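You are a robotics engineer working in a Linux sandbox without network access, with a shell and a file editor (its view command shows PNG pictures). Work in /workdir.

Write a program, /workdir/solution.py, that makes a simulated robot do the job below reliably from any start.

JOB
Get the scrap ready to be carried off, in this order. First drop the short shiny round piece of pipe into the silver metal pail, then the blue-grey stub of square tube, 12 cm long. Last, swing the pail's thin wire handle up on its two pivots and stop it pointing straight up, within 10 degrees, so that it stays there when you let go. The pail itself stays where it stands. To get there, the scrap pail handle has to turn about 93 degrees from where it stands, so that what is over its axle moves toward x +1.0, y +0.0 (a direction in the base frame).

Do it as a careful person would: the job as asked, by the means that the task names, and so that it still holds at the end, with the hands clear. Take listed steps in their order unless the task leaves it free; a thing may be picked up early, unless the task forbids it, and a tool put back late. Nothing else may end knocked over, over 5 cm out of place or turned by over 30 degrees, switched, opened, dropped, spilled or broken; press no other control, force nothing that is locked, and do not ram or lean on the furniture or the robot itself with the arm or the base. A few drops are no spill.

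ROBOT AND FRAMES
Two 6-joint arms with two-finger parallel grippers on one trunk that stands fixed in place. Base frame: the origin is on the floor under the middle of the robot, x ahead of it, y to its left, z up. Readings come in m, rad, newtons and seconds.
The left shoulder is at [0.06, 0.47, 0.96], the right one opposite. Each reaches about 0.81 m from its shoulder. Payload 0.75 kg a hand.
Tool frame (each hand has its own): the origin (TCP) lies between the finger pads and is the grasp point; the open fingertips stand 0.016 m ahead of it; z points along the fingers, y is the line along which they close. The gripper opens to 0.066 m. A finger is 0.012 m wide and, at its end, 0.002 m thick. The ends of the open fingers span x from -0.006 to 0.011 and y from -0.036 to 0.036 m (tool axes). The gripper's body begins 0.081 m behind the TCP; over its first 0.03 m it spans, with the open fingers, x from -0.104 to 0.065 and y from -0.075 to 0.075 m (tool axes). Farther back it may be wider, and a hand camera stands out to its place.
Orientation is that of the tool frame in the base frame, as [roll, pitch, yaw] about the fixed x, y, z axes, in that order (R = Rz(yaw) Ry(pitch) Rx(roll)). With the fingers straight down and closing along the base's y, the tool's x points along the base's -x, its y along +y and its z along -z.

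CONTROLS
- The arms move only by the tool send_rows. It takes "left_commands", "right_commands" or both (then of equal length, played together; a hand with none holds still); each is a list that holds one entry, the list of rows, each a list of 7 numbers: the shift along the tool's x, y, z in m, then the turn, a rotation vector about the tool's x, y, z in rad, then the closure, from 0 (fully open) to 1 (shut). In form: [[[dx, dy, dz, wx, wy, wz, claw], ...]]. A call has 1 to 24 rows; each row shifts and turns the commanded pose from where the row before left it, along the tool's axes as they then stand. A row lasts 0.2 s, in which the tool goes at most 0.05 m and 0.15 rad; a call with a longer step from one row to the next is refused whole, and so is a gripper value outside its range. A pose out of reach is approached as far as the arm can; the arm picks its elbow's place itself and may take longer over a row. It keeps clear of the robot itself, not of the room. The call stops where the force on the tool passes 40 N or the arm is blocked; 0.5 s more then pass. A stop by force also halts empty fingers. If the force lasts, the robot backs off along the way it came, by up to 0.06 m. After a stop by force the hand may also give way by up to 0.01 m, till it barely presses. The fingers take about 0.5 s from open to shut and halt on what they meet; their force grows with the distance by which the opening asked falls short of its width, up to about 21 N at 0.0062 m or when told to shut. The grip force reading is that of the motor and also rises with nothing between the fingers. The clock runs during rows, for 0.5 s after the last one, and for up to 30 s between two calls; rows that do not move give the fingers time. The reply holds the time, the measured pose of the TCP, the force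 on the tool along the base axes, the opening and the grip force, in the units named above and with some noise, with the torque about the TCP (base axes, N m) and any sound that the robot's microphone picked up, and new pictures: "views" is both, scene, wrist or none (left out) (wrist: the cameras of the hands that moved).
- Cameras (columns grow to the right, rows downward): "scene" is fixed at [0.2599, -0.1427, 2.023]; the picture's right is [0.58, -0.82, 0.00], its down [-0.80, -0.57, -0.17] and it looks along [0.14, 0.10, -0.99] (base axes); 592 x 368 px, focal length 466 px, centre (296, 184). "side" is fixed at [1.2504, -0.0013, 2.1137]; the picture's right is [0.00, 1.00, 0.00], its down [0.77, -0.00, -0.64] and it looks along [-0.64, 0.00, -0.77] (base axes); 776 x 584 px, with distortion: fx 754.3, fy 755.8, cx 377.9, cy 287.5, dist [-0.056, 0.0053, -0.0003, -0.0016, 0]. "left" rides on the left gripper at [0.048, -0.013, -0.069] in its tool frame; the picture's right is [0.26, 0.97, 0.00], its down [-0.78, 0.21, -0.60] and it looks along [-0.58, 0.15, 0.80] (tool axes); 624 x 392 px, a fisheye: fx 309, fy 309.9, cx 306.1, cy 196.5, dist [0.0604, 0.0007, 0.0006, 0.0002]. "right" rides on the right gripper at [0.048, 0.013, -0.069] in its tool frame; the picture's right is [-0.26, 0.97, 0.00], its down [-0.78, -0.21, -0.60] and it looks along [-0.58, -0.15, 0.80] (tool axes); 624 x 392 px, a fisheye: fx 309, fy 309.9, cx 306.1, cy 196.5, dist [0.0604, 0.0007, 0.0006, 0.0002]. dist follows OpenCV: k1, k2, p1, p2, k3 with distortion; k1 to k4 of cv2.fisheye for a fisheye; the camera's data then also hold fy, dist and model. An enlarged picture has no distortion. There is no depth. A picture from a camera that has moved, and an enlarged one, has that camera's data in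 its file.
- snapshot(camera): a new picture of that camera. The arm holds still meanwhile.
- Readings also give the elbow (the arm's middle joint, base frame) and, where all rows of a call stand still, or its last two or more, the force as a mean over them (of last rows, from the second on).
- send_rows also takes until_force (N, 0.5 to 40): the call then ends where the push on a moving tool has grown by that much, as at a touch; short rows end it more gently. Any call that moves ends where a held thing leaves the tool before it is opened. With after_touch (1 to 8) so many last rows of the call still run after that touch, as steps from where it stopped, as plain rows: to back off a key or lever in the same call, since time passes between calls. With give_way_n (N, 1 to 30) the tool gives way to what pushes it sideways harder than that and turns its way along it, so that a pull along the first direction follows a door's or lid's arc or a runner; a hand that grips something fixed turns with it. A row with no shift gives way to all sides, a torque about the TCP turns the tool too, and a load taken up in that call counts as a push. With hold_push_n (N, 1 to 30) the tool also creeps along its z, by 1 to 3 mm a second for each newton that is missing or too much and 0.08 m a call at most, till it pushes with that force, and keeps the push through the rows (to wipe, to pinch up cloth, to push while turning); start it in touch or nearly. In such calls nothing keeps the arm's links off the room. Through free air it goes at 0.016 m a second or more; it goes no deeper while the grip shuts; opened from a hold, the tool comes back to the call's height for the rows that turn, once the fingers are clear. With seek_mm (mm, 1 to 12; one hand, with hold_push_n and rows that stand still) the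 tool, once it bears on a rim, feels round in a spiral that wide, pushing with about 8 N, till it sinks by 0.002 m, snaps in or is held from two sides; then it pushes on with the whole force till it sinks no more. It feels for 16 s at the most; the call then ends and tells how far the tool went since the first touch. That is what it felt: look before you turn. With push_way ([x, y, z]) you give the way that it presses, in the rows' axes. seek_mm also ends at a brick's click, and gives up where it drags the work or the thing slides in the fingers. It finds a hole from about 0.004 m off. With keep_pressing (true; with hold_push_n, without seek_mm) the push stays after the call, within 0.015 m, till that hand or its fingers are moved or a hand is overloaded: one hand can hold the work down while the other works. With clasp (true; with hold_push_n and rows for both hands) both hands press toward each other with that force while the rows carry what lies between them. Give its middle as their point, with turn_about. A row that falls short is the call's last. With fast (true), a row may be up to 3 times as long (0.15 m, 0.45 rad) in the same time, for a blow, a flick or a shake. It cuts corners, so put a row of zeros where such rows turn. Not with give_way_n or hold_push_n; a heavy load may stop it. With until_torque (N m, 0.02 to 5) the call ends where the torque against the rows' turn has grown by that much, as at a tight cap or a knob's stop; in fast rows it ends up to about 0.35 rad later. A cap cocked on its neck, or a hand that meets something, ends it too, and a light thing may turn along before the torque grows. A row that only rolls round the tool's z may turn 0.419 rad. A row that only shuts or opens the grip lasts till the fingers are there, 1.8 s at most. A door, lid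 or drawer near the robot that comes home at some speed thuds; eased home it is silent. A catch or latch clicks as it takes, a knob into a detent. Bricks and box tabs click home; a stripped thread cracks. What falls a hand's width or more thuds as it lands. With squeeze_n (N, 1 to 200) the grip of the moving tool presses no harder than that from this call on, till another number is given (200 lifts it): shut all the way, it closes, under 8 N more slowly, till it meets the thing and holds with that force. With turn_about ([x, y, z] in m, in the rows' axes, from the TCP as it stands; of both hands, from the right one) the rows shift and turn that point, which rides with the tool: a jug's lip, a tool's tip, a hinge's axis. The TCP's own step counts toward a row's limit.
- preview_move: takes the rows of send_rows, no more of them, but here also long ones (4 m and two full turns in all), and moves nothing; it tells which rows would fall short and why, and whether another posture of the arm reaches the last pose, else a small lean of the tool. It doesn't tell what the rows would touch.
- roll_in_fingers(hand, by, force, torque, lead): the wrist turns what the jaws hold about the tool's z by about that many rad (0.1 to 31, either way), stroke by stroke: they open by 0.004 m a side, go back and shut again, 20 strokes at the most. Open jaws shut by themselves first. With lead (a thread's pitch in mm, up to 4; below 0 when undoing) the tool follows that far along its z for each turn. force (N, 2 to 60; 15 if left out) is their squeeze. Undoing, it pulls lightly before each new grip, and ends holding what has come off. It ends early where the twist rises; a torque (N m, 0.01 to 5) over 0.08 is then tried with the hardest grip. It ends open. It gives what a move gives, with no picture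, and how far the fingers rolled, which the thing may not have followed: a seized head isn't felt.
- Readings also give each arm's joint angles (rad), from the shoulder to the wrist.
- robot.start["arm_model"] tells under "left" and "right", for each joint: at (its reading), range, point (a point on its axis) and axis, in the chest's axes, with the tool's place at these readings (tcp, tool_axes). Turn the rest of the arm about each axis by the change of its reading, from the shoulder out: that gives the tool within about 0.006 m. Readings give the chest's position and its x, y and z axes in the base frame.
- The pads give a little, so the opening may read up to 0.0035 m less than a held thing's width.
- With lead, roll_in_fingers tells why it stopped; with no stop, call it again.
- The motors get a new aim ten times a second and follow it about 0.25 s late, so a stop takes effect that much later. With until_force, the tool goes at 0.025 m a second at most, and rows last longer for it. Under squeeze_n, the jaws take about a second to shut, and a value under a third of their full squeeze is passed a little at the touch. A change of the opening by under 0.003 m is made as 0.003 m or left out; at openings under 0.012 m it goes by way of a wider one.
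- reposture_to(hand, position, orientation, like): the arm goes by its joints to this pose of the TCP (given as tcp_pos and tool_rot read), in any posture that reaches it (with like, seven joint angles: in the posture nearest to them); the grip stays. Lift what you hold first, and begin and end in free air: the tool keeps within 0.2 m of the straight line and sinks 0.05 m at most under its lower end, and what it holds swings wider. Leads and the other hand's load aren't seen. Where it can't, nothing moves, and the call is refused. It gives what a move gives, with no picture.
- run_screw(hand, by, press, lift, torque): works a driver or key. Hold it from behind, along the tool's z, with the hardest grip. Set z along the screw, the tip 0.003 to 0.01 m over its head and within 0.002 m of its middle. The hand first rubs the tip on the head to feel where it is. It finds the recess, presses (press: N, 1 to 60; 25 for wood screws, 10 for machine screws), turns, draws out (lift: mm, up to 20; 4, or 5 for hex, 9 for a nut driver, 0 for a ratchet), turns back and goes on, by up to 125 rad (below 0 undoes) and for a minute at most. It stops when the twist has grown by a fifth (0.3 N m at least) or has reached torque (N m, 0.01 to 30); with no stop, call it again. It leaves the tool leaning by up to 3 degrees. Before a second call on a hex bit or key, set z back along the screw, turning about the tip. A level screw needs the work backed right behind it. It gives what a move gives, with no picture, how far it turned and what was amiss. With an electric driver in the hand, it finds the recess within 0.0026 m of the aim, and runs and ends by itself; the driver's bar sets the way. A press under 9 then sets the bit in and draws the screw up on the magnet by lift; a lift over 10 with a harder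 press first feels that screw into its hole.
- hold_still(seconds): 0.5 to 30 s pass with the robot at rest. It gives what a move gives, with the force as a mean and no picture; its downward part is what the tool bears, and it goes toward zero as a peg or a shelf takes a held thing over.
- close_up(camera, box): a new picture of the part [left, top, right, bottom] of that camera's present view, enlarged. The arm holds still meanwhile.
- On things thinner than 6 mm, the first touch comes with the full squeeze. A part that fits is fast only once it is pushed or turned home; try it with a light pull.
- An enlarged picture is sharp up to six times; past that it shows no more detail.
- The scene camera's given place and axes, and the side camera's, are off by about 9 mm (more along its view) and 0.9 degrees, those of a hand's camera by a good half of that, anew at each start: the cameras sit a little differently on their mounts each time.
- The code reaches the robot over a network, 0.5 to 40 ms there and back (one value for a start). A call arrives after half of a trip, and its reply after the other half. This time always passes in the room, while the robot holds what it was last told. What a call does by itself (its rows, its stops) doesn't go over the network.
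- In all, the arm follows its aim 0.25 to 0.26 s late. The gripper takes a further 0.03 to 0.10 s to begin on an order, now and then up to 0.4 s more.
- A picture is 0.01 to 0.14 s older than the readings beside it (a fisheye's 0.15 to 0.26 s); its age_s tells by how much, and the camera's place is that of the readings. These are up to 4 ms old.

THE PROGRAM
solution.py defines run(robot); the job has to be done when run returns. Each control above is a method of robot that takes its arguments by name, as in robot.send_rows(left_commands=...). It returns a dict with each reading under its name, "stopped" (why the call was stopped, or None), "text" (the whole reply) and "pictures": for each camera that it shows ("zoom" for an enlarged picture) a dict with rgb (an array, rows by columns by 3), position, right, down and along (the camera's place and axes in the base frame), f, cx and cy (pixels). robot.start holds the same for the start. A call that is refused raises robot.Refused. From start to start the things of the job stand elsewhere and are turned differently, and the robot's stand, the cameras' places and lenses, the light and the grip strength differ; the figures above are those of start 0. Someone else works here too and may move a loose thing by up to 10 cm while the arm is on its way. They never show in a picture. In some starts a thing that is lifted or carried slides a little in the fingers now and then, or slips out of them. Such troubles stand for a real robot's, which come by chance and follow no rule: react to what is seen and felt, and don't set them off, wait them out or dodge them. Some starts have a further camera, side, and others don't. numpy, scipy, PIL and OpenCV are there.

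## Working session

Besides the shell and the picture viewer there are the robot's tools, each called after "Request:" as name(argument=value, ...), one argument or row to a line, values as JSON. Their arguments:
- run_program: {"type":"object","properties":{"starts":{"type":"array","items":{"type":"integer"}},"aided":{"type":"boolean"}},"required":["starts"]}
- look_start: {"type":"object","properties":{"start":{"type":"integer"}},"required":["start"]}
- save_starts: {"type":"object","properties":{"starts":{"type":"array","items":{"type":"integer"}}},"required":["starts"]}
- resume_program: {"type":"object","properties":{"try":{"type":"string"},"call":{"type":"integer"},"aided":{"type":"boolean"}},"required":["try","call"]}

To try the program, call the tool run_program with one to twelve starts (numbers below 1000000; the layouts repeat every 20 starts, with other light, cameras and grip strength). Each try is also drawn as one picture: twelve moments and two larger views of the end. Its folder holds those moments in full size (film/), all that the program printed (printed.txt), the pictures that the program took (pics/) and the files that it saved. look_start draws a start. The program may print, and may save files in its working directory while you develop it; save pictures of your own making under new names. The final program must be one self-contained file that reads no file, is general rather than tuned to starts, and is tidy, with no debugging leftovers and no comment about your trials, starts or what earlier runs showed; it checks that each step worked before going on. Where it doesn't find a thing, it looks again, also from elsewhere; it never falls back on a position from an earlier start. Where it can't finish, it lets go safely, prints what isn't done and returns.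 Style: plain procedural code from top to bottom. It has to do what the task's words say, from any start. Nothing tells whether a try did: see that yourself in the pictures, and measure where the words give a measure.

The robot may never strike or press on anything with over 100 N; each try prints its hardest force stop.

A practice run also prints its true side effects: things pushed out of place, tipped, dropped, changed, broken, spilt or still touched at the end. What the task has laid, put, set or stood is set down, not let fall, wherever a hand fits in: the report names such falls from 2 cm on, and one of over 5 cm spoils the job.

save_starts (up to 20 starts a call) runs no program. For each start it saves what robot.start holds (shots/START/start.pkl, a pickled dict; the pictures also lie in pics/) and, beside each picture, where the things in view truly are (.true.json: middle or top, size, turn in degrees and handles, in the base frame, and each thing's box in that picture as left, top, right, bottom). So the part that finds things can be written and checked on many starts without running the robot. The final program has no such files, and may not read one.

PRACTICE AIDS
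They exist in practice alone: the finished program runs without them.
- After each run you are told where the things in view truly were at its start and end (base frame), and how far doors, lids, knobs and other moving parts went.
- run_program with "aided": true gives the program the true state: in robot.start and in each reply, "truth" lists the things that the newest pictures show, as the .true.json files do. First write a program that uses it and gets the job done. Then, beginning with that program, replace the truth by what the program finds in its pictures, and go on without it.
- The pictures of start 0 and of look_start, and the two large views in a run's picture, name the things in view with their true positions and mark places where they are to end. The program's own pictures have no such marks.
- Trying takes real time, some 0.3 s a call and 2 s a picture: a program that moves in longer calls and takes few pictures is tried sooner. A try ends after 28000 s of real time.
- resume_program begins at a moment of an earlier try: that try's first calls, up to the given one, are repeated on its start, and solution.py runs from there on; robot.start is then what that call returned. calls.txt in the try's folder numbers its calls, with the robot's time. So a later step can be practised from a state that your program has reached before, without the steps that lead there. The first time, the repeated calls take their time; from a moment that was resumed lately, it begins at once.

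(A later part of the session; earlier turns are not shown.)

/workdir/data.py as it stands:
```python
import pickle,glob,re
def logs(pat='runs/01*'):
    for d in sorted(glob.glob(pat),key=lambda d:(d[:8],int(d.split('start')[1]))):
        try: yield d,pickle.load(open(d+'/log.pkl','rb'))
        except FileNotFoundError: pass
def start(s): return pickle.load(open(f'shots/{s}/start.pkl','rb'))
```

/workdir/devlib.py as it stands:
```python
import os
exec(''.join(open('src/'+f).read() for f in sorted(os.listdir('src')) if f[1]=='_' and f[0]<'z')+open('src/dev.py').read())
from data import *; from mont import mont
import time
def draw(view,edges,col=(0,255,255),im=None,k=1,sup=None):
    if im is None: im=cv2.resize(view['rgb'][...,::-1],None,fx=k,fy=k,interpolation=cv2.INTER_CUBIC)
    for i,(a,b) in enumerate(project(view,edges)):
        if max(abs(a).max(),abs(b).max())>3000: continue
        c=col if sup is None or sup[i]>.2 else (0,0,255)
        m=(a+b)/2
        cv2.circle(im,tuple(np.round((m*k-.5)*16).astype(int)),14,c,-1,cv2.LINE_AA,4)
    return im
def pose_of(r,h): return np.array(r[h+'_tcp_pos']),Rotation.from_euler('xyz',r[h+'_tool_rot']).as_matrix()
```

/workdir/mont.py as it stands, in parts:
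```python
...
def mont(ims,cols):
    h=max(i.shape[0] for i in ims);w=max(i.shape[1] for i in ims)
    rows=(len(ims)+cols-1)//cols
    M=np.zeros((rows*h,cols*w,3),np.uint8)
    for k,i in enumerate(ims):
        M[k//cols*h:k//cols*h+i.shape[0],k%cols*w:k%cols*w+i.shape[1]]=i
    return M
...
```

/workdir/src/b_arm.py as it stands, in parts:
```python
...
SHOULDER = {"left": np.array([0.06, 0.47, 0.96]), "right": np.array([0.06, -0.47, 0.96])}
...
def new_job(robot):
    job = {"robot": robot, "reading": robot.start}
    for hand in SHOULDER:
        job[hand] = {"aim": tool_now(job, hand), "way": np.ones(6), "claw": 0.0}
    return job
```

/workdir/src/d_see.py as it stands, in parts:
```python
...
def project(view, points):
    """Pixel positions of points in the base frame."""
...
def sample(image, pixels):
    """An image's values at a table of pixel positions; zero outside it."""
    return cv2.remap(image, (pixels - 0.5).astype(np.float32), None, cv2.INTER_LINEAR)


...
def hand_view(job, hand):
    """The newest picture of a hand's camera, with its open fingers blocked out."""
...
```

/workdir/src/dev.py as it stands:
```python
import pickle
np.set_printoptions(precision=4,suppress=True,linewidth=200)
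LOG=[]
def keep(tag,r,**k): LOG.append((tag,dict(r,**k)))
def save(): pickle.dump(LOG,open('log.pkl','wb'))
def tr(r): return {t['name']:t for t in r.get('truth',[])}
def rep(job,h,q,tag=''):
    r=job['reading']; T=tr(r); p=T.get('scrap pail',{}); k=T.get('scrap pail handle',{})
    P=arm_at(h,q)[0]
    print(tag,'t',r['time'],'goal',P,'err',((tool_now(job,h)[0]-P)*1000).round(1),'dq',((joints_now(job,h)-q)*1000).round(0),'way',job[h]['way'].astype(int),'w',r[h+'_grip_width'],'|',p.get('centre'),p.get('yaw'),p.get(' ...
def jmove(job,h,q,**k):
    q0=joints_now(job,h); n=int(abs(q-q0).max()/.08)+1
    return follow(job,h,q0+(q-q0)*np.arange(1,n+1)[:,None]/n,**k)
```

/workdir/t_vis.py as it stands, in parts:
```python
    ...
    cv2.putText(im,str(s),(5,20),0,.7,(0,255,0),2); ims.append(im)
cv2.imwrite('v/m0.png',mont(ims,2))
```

View /workdir/v/m2.png

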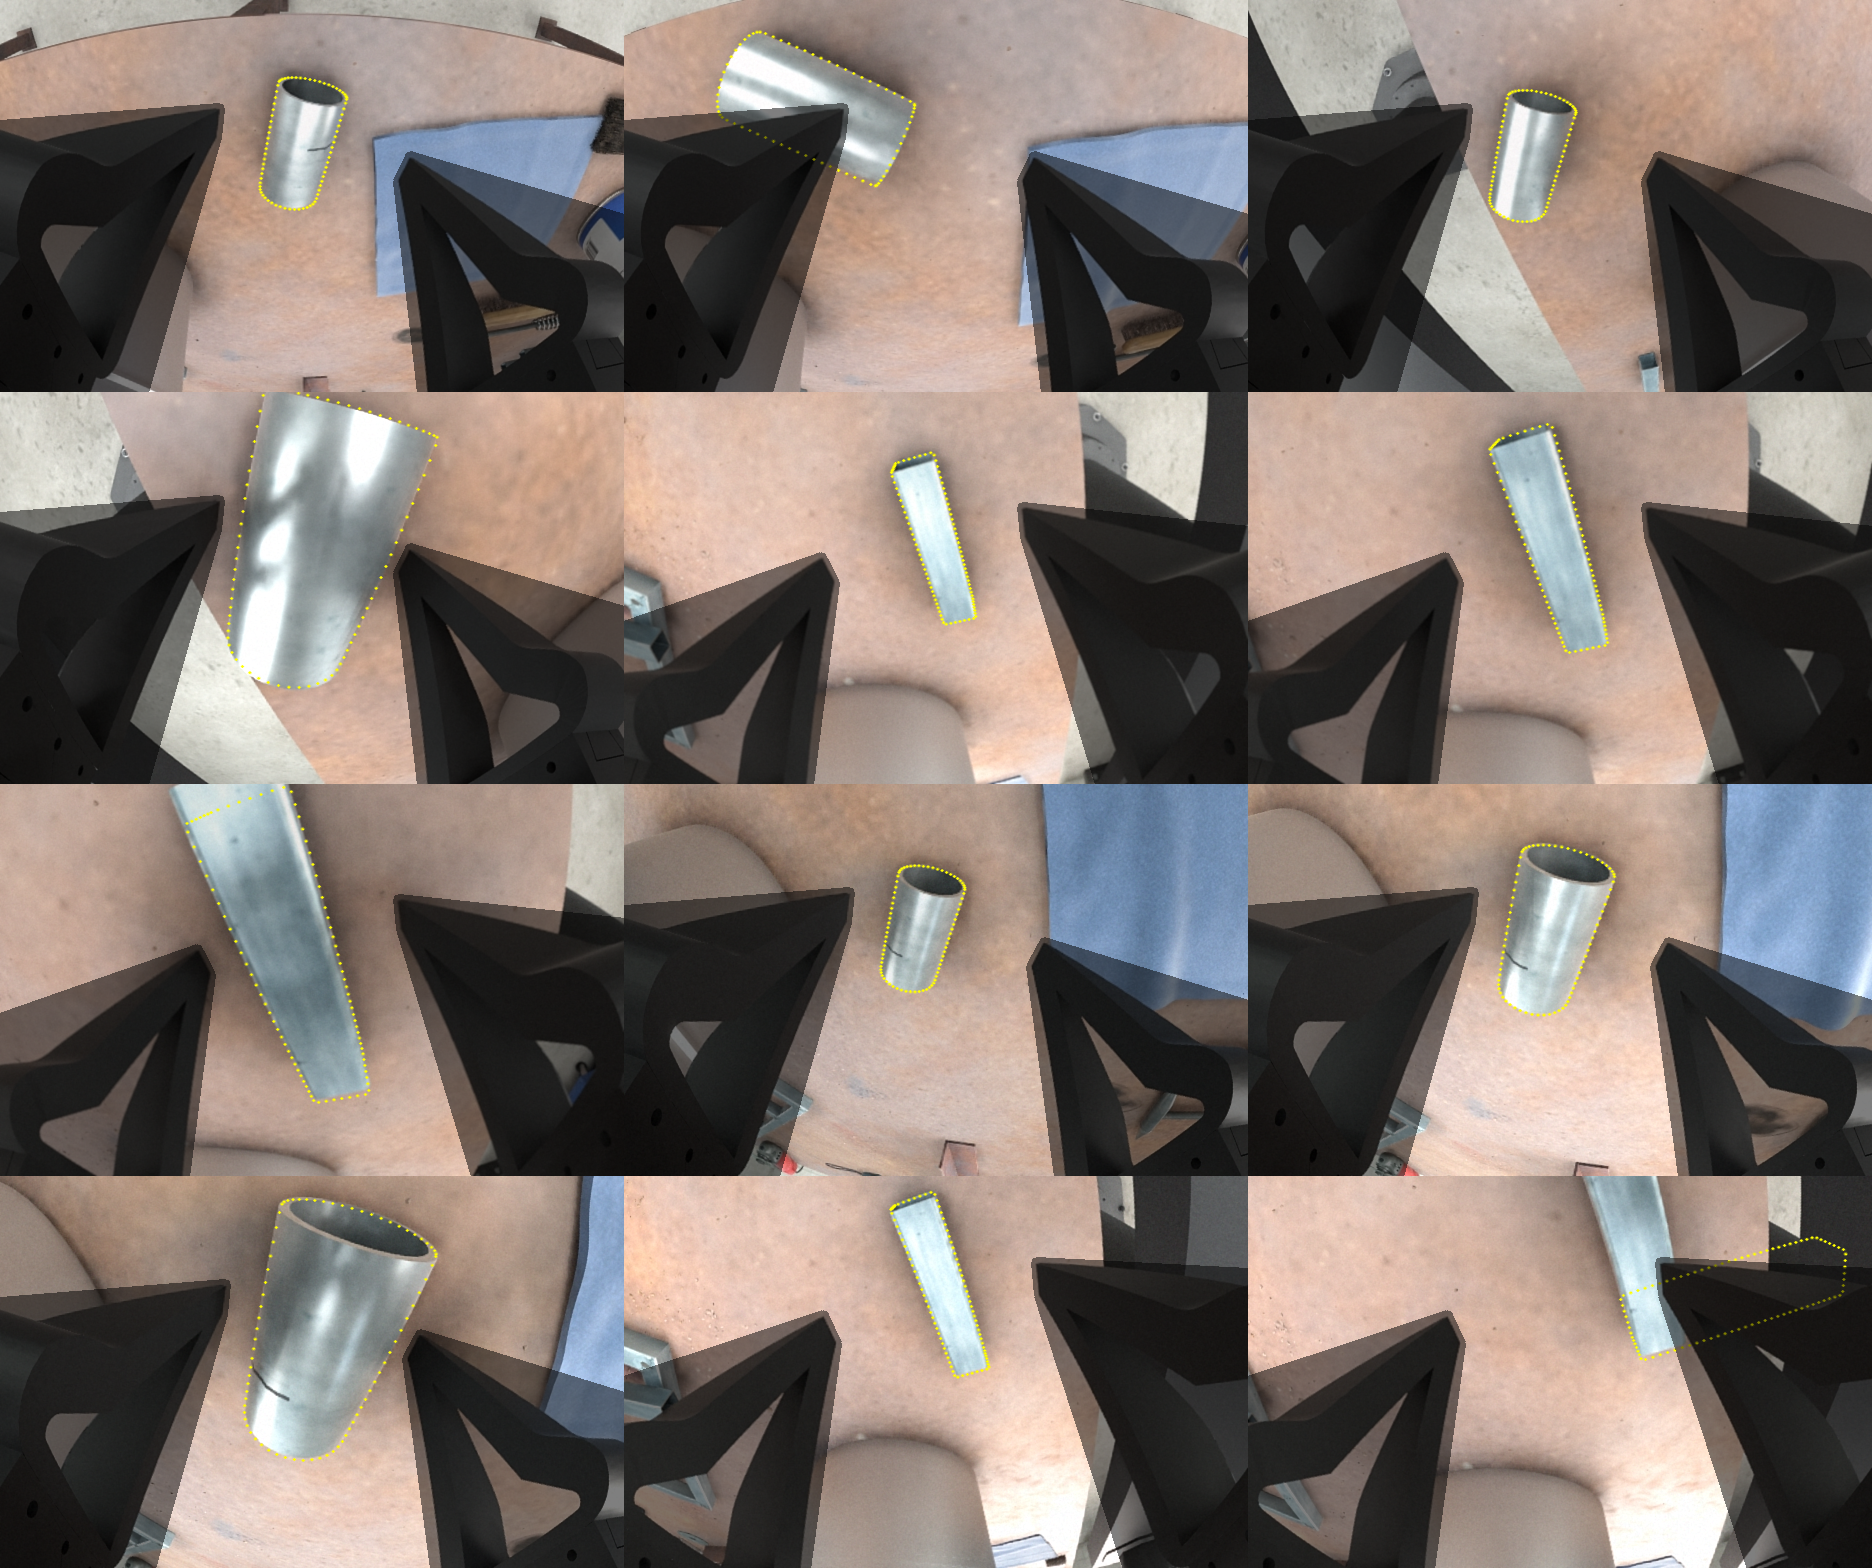

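```bash
cd /workdir; cat > paildata.py <<'EOF'
from devlib import *
def pail_views(pat='runs/01[01]*'):
    out=[]
    for d,L in logs(pat):
        if d.endswith('010_start0'): continue
        job=new_job(type('R',(),{'start':L[0][1]}))
        for h in SHOULDER: hand_view(job,h)
        known=tr(L[0][1])
        for t,r in L[1:]:
            known.update(tr(r))
            if t[:4]=='pail':
                job['reading']=r; v=hand_view(job,r['hand'])
                out.append(dict(run=d,tag=t,hand=r['hand'],view=v,pail=np.array(known['scrap pail']['centre'][:2]),tool=pose_of(r,r['hand'])))
    return out
EOF
python3 - <<'EOF'
from paildata import *
D=pail_views(); ims=[]
for e in D:
    if e['tag']!='pail 40': continue
    v=e['view']; s=1 if e['hand']=='right' else -1
    az=np.pi-s*np.radians(np.arange(-15,62,.3)); z=np.arange(1.09,.89,-.0004)
    r=np.interp(z,[.8,1.06],[.1,.134])
    P=np.stack(np.broadcast_arrays(e['pail'][0]+r[:,None]*np.cos(az),e['pail'][1]+r[:,None]*np.sin(az),z[:,None]),-1)
    im=sample(v['rgb'],project(v,P))[...,::-1].copy()
    for zz in np.arange(.9,1.09,.01):
        y=int((1.09-zz)/.0004); cv2.line(im,(0,y),(6,y),(0,255,255),1); cv2.putText(im,'%.2f'%zz,(8,y+4),0,.33,(0,255,255),1)
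    cv2.putText(im,e['run'][-7:]+e['hand'][0],(100,14),0,.5,(0,255,0),1); ims.append(im)
cv2.imwrite('v/m0.png',mont(ims[:14],7))
EOF
```

```text
(no output)
```

View /workdir/v/m0.png

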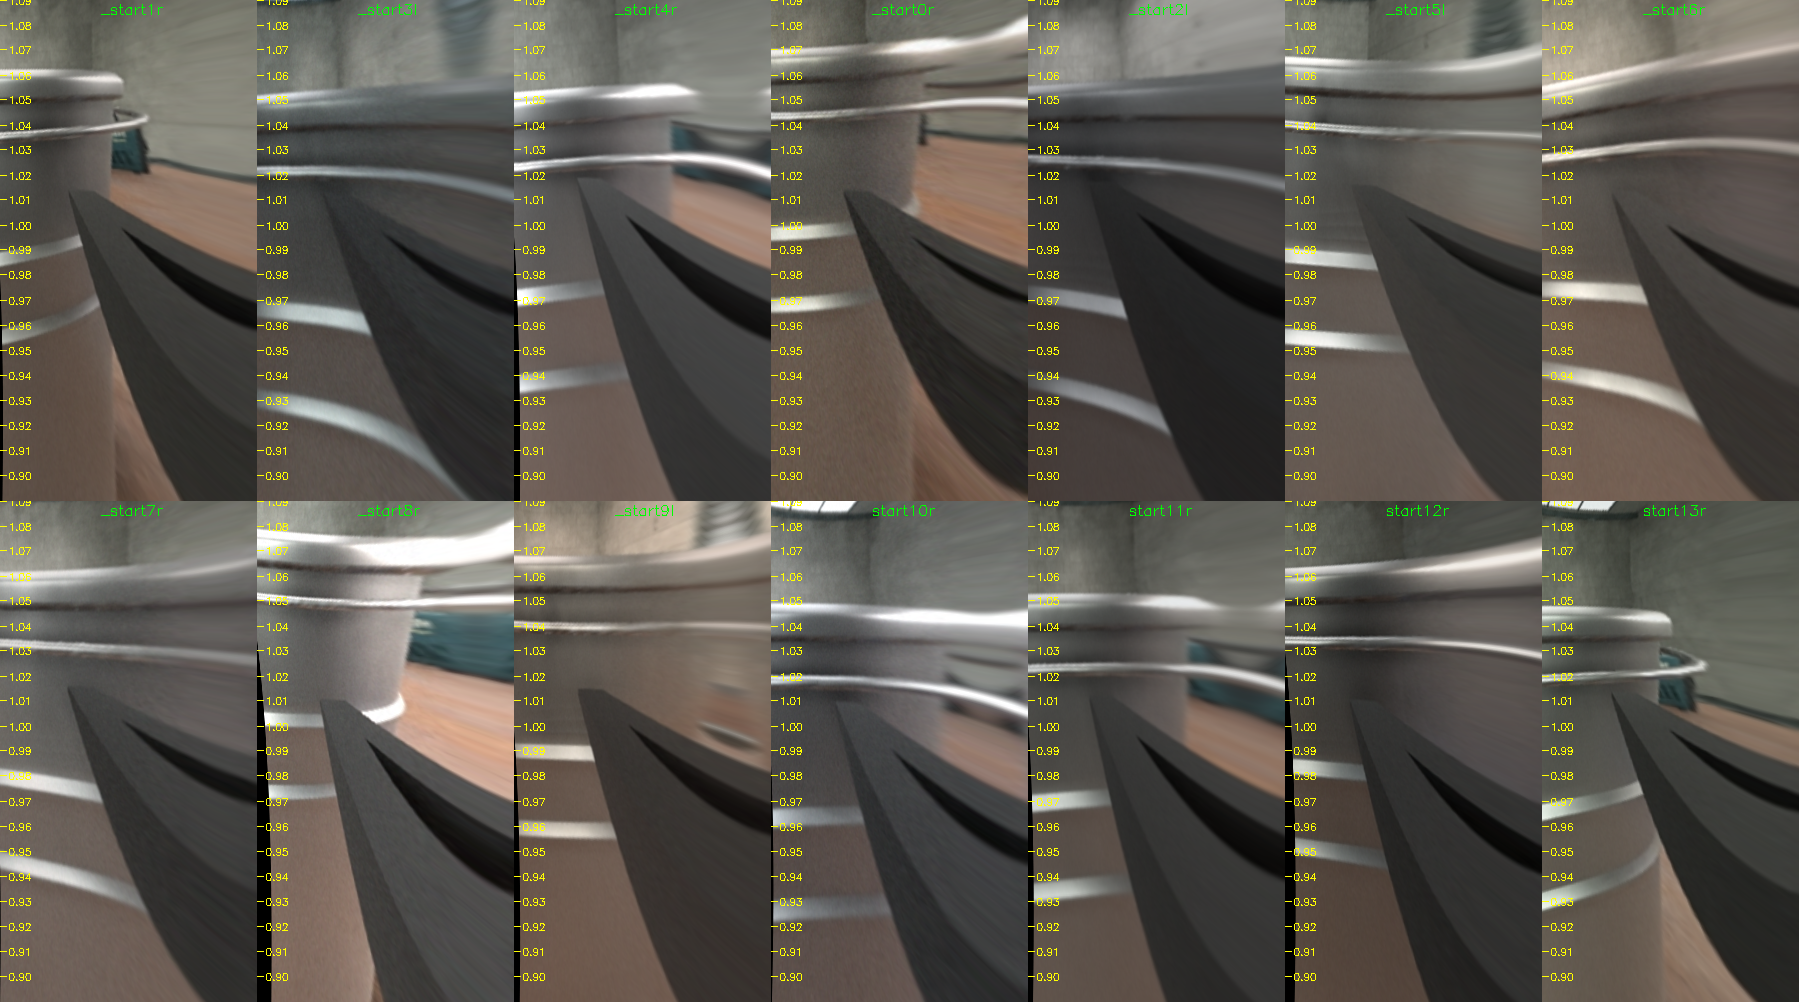

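```bash
cd /workdir && ls -la && ls runs | tail -30 && cat src/a_head.py src/b_arm.py src/c_plan.py
```

```text
total 148
drwxr-xr-x  8 agent agent  4096 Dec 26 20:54 .
drwxr-xr-x 22 root  root   4096 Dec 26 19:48 ..
-rw-r--r--  1 agent agent  1383 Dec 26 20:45 cal_finger.py
-rw-r--r--  1 agent agent  2474 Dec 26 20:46 cal_finger2.py
-rw-r--r--  1 agent agent   296 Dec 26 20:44 data.py
-rw-r--r--  1 agent agent   738 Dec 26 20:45 devlib.py
-rw-r--r--  1 agent agent  1082 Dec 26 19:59 e1.py
-rw-r--r--  1 agent agent  1205 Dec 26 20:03 e2.py
-rw-r--r--  1 agent agent   748 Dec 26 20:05 e3.py
-rw-r--r--  1 agent agent  1466 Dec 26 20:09 e4.py
-rw-r--r--  1 agent agent  1839 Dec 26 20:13 e5.py
-rw-r--r--  1 agent agent  2338 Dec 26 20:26 e6.py
-rw-r--r--  1 agent agent  3216 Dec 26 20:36 e7.py
-rw-r--r--  1 agent agent   224 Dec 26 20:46 finger0.npy
-rw-r--r--  1 agent agent  4151 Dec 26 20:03 lib0.py
-rw-r--r--  1 agent agent   656 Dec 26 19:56 mont.py
-rw-r--r--  1 agent agent   569 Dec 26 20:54 paildata.py
drwxr-xr-x  2 agent agent  4096 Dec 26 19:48 pics
-rw-r--r--  1 agent agent   352 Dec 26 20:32 pv.py
drwxr-xr-x 26 agent agent  4096 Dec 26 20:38 runs
drwxr-xr-x 42 agent agent  4096 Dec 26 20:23 shots
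-rw-r--r--  1 agent agent   517 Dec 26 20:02 show.py
-rw-r--r--  1 agent agent 19509 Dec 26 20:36 solution.py
drwxr-xr-x  2 agent agent  4096 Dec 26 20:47 src
drwxr-xr-x  3 agent agent  4096 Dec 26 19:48 start0
-rw-r--r--  1 agent agent   982 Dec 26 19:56 summ.py
-rw-r--r--  1 agent agent  1321 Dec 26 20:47 t_col.py
-rw-r--r--  1 agent agent  1073 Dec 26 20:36 t_plan.py
-rw-r--r--  1 agent agent  1182 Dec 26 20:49 t_scene.py
-rw-r--r--  1 agent agent   695 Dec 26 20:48 t_vis.py
-rw-r--r--  1 agent agent  1339 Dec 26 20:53 t_wrist.py
drwxr-xr-x  2 agent agent  4096 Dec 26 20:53 v
002_start0
003_start0
004_start0
005_start0
006_start0
007_start0
008_start0
008_start2
010_start0
010_start1
010_start3
010_start4
011_start0
011_start10
011_start11
011_start12
011_start13
011_start14
011_start2
011_start5
011_start6
011_start7
011_start8
011_start9
import cv2
import numpy as np
from scipy.spatial import ConvexHull
from scipy.spatial.transform import Rotation

UP = np.array([0.0, 0.0, 1.0])


class Trouble(Exception):
    """A step that could not be done."""


def unit(v):
    v = np.asarray(v, float)
    return v / np.maximum(np.linalg.norm(v, axis=-1, keepdims=True), 1e-12)


def turn(vector):
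    """Rotation matrices for rotation vectors."""
    vector = np.asarray(vector, float)
    return Rotation.from_rotvec(vector.reshape(-1, 3)).as_matrix().reshape(vector.shape + (3,))


def about(axis, angle):
    """Rotation matrices about the x (0), y (1) or z (2) axis."""
    return turn(np.asarray(angle, float)[..., None] * np.eye(3)[axis])


def tool_axes(fingers, closing):
    """The tool's orientation from the way its fingers point and the line along which they close."""
    z = unit(fingers)
    y = unit(closing - z * np.sum(z * closing, -1, keepdims=True))
    return np.stack([np.cross(y, z), y, z], -1)

# ---------------------------------------------------------------- the arms

SHOULDER = {"left": np.array([0.06, 0.47, 0.96]), "right": np.array([0.06, -0.47, 0.96])}
UPPER_ARM, UPPER_ARM_BEND, FOREARM, HAND = 0.3059, 0.1961, 0.300, 0.200
JOINT_LOW = np.array([-2.9, -1.7, 0.40, -2.9, 0.15, -2.9])
JOINT_HIGH = np.array([2.9, 1.19, 2.95, 2.9, 2.12, 2.9])
TIP = 0.016
OPENING = 0.066


def joints_for(hand, point, axes):
    """Joint angles for tool poses, elbow up; NaN where a pose is out of reach."""
    wrist = point - HAND * axes[..., 2] - SHOULDER[hand]
    far = np.linalg.norm(wrist, axis=-1)
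    lean = np.arccos(wrist[..., 2] / far)
    with np.errstate(invalid="ignore"):
        upper = lean - np.arccos((UPPER_ARM**2 + far**2 - FOREARM**2) / (2 * UPPER_ARM * far))
        fore = lean + np.arccos((FOREARM**2 + far**2 - UPPER_ARM**2) / (2 * FOREARM * far))
    waist = np.arctan2(wrist[..., 1], wrist[..., 0])
    rest = np.swapaxes(about(2, waist) @ about(1, np.nan_to_num(fore)), -1, -2) @ axes
    shoulder = upper - UPPER_ARM_BEND
    return np.stack([waist, shoulder, fore - shoulder,
                     np.arctan2(rest[..., 1, 2], rest[..., 0, 2]),
                     np.arccos(np.clip(rest[..., 2, 2], -1, 1)),
                     np.arctan2(rest[..., 2, 1], -rest[..., 2, 0])], -1)


def within_range(joints):
    return np.all((joints > JOINT_LOW) & (joints < JOINT_HIGH), -1)


def arm_at(hand, joints):
    """The tool's place and axes, the wrist and the elbow at these joint angles."""
    waist = about(2, joints[..., 0])
    elbow = SHOULDER[hand] + UPPER_ARM * (waist @ about(1, joints[..., 1] + UPPER_ARM_BEND))[..., 2]
    fore = waist @ about(1, joints[..., 1] + joints[..., 2])
    wrist = elbow + FOREARM * fore[..., 2]
    axes = fore @ about(2, joints[..., 3]) @ about(1, joints[..., 4]) @ about(2, joints[..., 5])
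    return wrist + HAND * axes[..., 2], axes, wrist, elbow


def tool_now(job, hand):
    reading = job["reading"]
    return (np.array(reading[hand + "_tcp_pos"]),
            Rotation.from_euler("xyz", reading[hand + "_tool_rot"]).as_matrix())


def joints_now(job, hand):
    return joints_for(hand, *tool_now(job, hand))


def friction_lead(hand, joints, way):
    """How far each joint's aim has to lie off its goal, for joints that move the given way."""
    reach = np.linalg.norm((arm_at(hand, joints)[2] - SHOULDER[hand])[:2])
    rising = np.array([0.003, -0.003, 0.012, 0.003, 0.003, 0.003])
    falling = np.array([-0.002, -0.09 * reach, -0.003, -0.003, -0.003, -0.003])
    return np.where(way > 0, rising, falling)


def follow(job, hand, path, step=0.03, rest=0, trim=0.0, **options):
    """Move through joint angles, leading the joints' friction. Returns why it stopped, or None."""
    arm = job[hand]
    point, axes = arm["aim"]
    reached = joints_now(job, hand)
    rows = []
    for joints in path:
        moves = np.abs(joints - reached) > 0.003
        arm["way"] = np.where(moves, np.sign(joints - reached), arm["way"])
        reached = np.where(moves, joints, reached)
        goal, goal_axes = arm_at(hand, joints + friction_lead(hand, joints, arm["way"]) + trim)[:2]
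        twist = Rotation.from_matrix(axes.T @ goal_axes).as_rotvec()
        parts = int(max(np.linalg.norm(goal - point) / step, np.linalg.norm(twist) / 0.14)) + 1
        for part in range(parts):
            shift = (axes @ turn(twist * part / parts)).T @ (goal - point) / parts
            rows.append([*shift.tolist(), *(twist / parts).tolist(), arm["claw"]])
        point, axes = goal, goal_axes
    rows += [[0.0] * 6 + [arm["claw"]]] * rest
    for first in range(0, len(rows), 24):
        reply = job["robot"].send_rows(**{hand + "_commands": [rows[first:first + 24]]}, **options)
        job["reading"] = reply
        if reply["stopped"]:
            arm["aim"] = tool_now(job, hand)
            return reply["stopped"]
    arm["aim"] = point, axes
    return None


def settle(job, hand, joints, within=0.002):
    """Take out what is left of the way to these joint angles."""
    trim = np.zeros(6)
    for _ in range(3):
        if np.linalg.norm(arm_at(hand, joints)[0] - tool_now(job, hand)[0]) < within:
            return
        short = joints - joints_now(job, hand)
        trim = np.where(short * job[hand]["way"] > 0, trim + np.clip(short, -0.02, 0.02), 0.0)
        follow(job, hand, [joints], trim=trim)


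def straight(job, hand, point, axes, piece=0.02):
    """The joint angles along a straight way from where the tool is."""
    start, start_axes = tool_now(job, hand)
    twist = Rotation.from_matrix(start_axes.T @ axes).as_rotvec()
    count = int(max(np.linalg.norm(point - start) / piece, np.linalg.norm(twist) / 0.1)) + 1
    share = np.arange(1, count + 1)[:, None] / count
    return joints_for(hand, start + share * (point - start), start_axes @ turn(share * twist))


def set_jaws(job, hand, width, rest=3, **options):
    job[hand]["claw"] = float(1 - width / OPENING)
    return follow(job, hand, [], rest=rest, **options)


def new_job(robot):
    job = {"robot": robot, "reading": robot.start}
    for hand in SHOULDER:
        job[hand] = {"aim": tool_now(job, hand), "way": np.ones(6), "claw": 0.0}
    return job

# ---------------------------------------------------------------- planning

BENCH = 0.80
DECK_TOP, DECK_FRONT = 0.84, 0.19
PAIL_FOOT, PAIL_MOUTH, PAIL_TOP = 0.105, 0.138, 1.06
PIVOT_HEIGHT, HANDLE_REACH, HANDLE_HALF_SPAN = 1.04, 0.146, 0.138
PIPE = {"name": "pipe", "length": 0.076, "width": 0.042, "round": True, "tint": 0.13}
STUB = {"name": "tube stub", "length": 0.120, "width": 0.025, "round": False, "tint": 0.19}

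# With a straighter elbow the joints' friction reads as a large force on the tool.
STRETCHED_ELBOW = 0.9
# The way from a grasp back to where the hand's camera sees the whole piece, in the tool frame.
BACK_OFF = np.array([0.5, 0.0, -1.0])

# Balls (x, y, z, radius) in the tool frame that cover the open hand.
FINGERTIP_BALLS = np.array([[0, side * y, z, radius] for side in (-1, 1)
                            for y, z, radius in ((0.035, 0.010, 0.006), (0.039, -0.005, 0.011),
                                                 (0.043, -0.025, 0.017))])
HAND_BALLS = np.array([[x, side * y, z, radius] for side in (-1, 1)
                       for x, y, z, radius in ((0.012, 0.048, -0.055, 0.018), (-0.012, 0.048, -0.055, 0.018),
                                               (0.0, 0.055, -0.1, 0.03), (0.05, 0.01, -0.072, 0.018))]
                      + [[0, 0, -0.1, 0.038], [-0.083, 0, -0.102, 0.032], [-0.045, 0, -0.115, 0.022],
                         [0, 0, -0.15, 0.036], [0, 0, -0.2, 0.042]])


def search(score, middle, spread, rounds=20, count=200):
    """Maximise score(candidates) by drawing candidates round the best so far. Returns the best and its score."""
    draw = np.random.default_rng(0)
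    best = middle = np.array(middle, float)
    scatter = np.diag(np.square(spread))
    for _ in range(rounds):
        tried = draw.multivariate_normal(middle, scatter, count, check_valid="ignore")
        tried[0] = best
        marks = np.nan_to_num(score(tried), nan=-1e9)
        elite = tried[np.argsort(-marks)[:count // 8]]
        off = elite - middle
        scatter = 0.3 * scatter + 0.7 * off.T @ off / len(elite)
        best, middle = elite[0], elite.mean(0)
    return best, marks.max()


def placed(balls, point, axes):
    """The middles of balls given in the tool frame, in the base frame."""
    return point[..., None, :] + balls[:, :3] @ np.swapaxes(axes, -1, -2)


def pail_gap(pail, points):
    """Distance from the pail's wall, its rim and the ring in which its lowered handle lies."""
    out = np.linalg.norm(points[..., :2] - pail[:2], axis=-1)
    slant = np.array([PAIL_MOUTH - 0.005 - PAIL_FOOT, PAIL_TOP - BENCH])
    across, up = out - PAIL_FOOT, points[..., 2] - BENCH
    share = np.clip((across * slant[0] + up * slant[1]) / (slant @ slant), 0, 1)
    wall = np.hypot(across - share * slant[0], up - share * slant[1]) - 0.005
    return np.minimum(wall, np.hypot(out - HANDLE_REACH, points[..., 2] - PIVOT_HEIGHT) - 0.008)


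def room_gap(points):
    """Distance from the bench, and from the robot's own deck and mast."""
    deck = np.maximum(points[..., 2] - DECK_TOP, points[..., 0] - DECK_FRONT)
    mast = np.linalg.norm(points[..., :2] - [-0.12, 0.0], axis=-1) - 0.05
    return np.minimum(points[..., 2] - BENCH, np.minimum(deck, mast))


def clearance(hand, joints, pail, load=None, low=False):
    """The least free space round the arm and its load; when low, the fingers may come down to the bench."""
    point, axes, wrist, elbow = arm_at(hand, joints)
    share = np.linspace(0.15, 1, 6)[:, None]
    forearm = wrist[..., None, :] + share * (elbow - wrist)[..., None, :]
    tips = FINGERTIP_BALLS if load is None else np.vstack([FINGERTIP_BALLS, load])
    gap = np.inf
    for points, radius, anywhere in ((forearm, 0.05, True), (placed(HAND_BALLS, point, axes), HAND_BALLS[:, 3], True),
                                     (placed(tips, point, axes), tips[:, 3], not low)):
        free = np.minimum(pail_gap(pail, points), room_gap(points) if anywhere else np.inf)
        gap = np.minimum(gap, (free - radius).min(-1))
    return gap


def strain(joints):
    """A cost that grows as joints near the ends of their ranges or the arm stretches; NaN out of reach."""
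    spare = np.minimum(joints - JOINT_LOW, JOINT_HIGH - joints)
    return (np.sum(np.maximum(0.15 - spare, 0) + 20 * np.maximum(-spare, 0), -1)
            + 3 * np.maximum(STRETCHED_ELBOW - joints[..., 2], 0))


def route(job, hand, goal, load=None):
    """A smooth way through free air to these joint angles; a load is kept over the bench."""
    start = joints_now(job, hand)
    pail = job["pail"]
    share = np.linspace(0, 1, 25)[:, None]
    line = start + share * (goal - start)
    ends = clearance(hand, np.array([start, goal]), pail, load) - 0.003
    wanted = np.minimum(0.05, np.minimum(ends[0] + 0.15 * share[:, 0], ends[1] + 0.15 * (1 - share[:, 0])))
    nearest = min(arm_at(hand, start)[0][0], pail[0] - 0.12) if load is not None else -np.inf

    def bent(bends):
        return line + 3 * share * (1 - share) * ((1 - share) * bends[..., None, :6] + share * bends[..., None, 6:])

    def score(bends):
        ways = bent(bends)
        points = arm_at(hand, ways)[0]
        tight = np.maximum(wanted - clearance(hand, ways, pail, load), 0)
        return -(np.linalg.norm(np.diff(points, axis=1), axis=-1).sum(1) + 0.1 * np.sum(bends**2, 1)
                 + 20 * tight.sum(1) + 10 * np.maximum(nearest - points[..., 0], 0).sum(1)
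                 + 0.1 * strain(ways).sum(1))

    way = bent(search(score, np.zeros(12), np.full(12, 0.25), rounds=14, count=120)[0])
    if clearance(hand, way, pail, load).min() < min(0.01, ends.min() - 0.003):
        raise Trouble("no free way for the %s arm" % hand)
    return way[1:]


def grasp_pose(piece, place, lean, roll, flip):
    """The tool pose that takes a lying piece (x, y, z, heading) across its middle."""
    along = np.array([np.cos(place[3]), np.sin(place[3]), 0.0])
    across = np.cross(UP, along)
    lean, roll, flip = (np.asarray(value, float)[..., None] for value in (lean, roll, flip))
    closing = np.cos(roll) * across + np.sin(roll) * UP
    down = np.sin(roll) * across - np.cos(roll) * UP
    axes = tool_axes(np.cos(lean) * down + np.sin(lean) * along, flip * closing)
    sinks = TIP * np.cos(lean) * np.cos(roll) + 0.036 * np.abs(np.sin(roll)) + 0.006 * np.abs(np.sin(lean))
    raised = np.maximum(sinks + 0.006 - piece["width"] / 2, 0) / np.cos(roll)
    return place[:3] - raised * down, axes


def choose_grasp(job, piece, place, hands):
    """The hand, and its lean, roll and flip, that come at the piece most freely and most nearly from above."""
    rolls = np.radians([-14, -7, 0, 7, 14]) if piece["round"] else [0.0]
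    ways = np.array(np.meshgrid(np.radians(np.arange(-50, 51, 5)), rolls, [-1, 1])).reshape(3, -1).T
    point, axes = grasp_pose(piece, place, *ways.T)
    back = axes @ BACK_OFF
    line = point[:, None] + np.array([0, 0.03, 0.06, 0.1])[:, None] * back[:, None]
    grazing = np.maximum(np.arccos(unit(back)[:, 2]) - 0.6, 0)
    best = None
    for hand in hands:
        joints = joints_for(hand, line, axes[:, None])
        good = within_range(joints).all(1)
        if not good.any():
            continue
        gap = clearance(hand, joints[good], job["pail"], low=True).min(1)
        cost = (30 * np.maximum(0.045 - gap, 0) + ways[good, 0]**2 + 4 * ways[good, 1]**2 + 3 * grazing[good]**2
                + strain(joints[good]).max(1) + 0.03 * np.abs(joints[good, 0, 5] - joints_now(job, hand)[5])
                + np.linalg.norm(place[:3] - SHOULDER[hand]) + 10 * (gap < 0.006))
        if best is None or cost.min() < best[0]:
            best = cost.min(), hand, ways[good][np.argmin(cost)]
    if best is None or best[0] > 10:
        raise Trouble("no hand can get at the " + piece["name"])
    return best[1:]


def load_balls(piece, lean):
    """Balls in the tool frame that cover a held piece, whichever way the hand leant."""
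    steps = np.linspace(-0.5, 0.5, 5) * (piece["length"] - piece["width"] / 2)
    return np.array([[step * np.cos(lean), 0, side * step * np.sin(lean), 0.7 * piece["width"]]
                     for step in steps for side in (-1, 1)])


def choose_release(job, hand, load):
    """Joint angles over the pail, and as low in it as the hand freely fits."""
    pail = job["pail"]
    bearing = np.arctan2(*(pail[:2] - SHOULDER[hand][:2])[::-1])

    def poses(ways):
        axes = about(2, bearing + ways[..., 3]) @ about(1, np.pi - ways[..., 4]) @ about(2, ways[..., 5])
        point = np.array([pail[0], pail[1], PAIL_TOP]) + ways[..., :3]
        line = point[..., None, :] + np.array([0, 0.025, 0.05])[:, None] * unit(UP - axes[..., 2])[..., None, :]
        return joints_for(hand, line, axes[..., None, :, :]), point, axes

    def score(ways):
        joints, point, axes = poses(ways)
        gap = clearance(hand, np.nan_to_num(joints), pail, load).min(1)
        out = np.linalg.norm(placed(load, point, axes)[..., :2] - pail[:2], axis=-1) + load[:, 3]
        return -(ways[:, 2] + 20 * np.maximum(0.05 - gap, 0) + 20 * np.maximum(out.max(1) - 0.08, 0)
                 + 0.3 * strain(joints).max(1) + 0.2 * ways[:, 5]**2 + 0.02 * ways[:, 3]**2)

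    best, mark = search(score, [0, 0, 0.06, 0, 1.2, 0], [0.03, 0.03, 0.04, 0.2, 0.3, 0.1], rounds=25)
    if mark < -0.5:
        raise Trouble("the %s hand cannot reach over the pail" % hand)
    return poses(best)[0][::-1]
```

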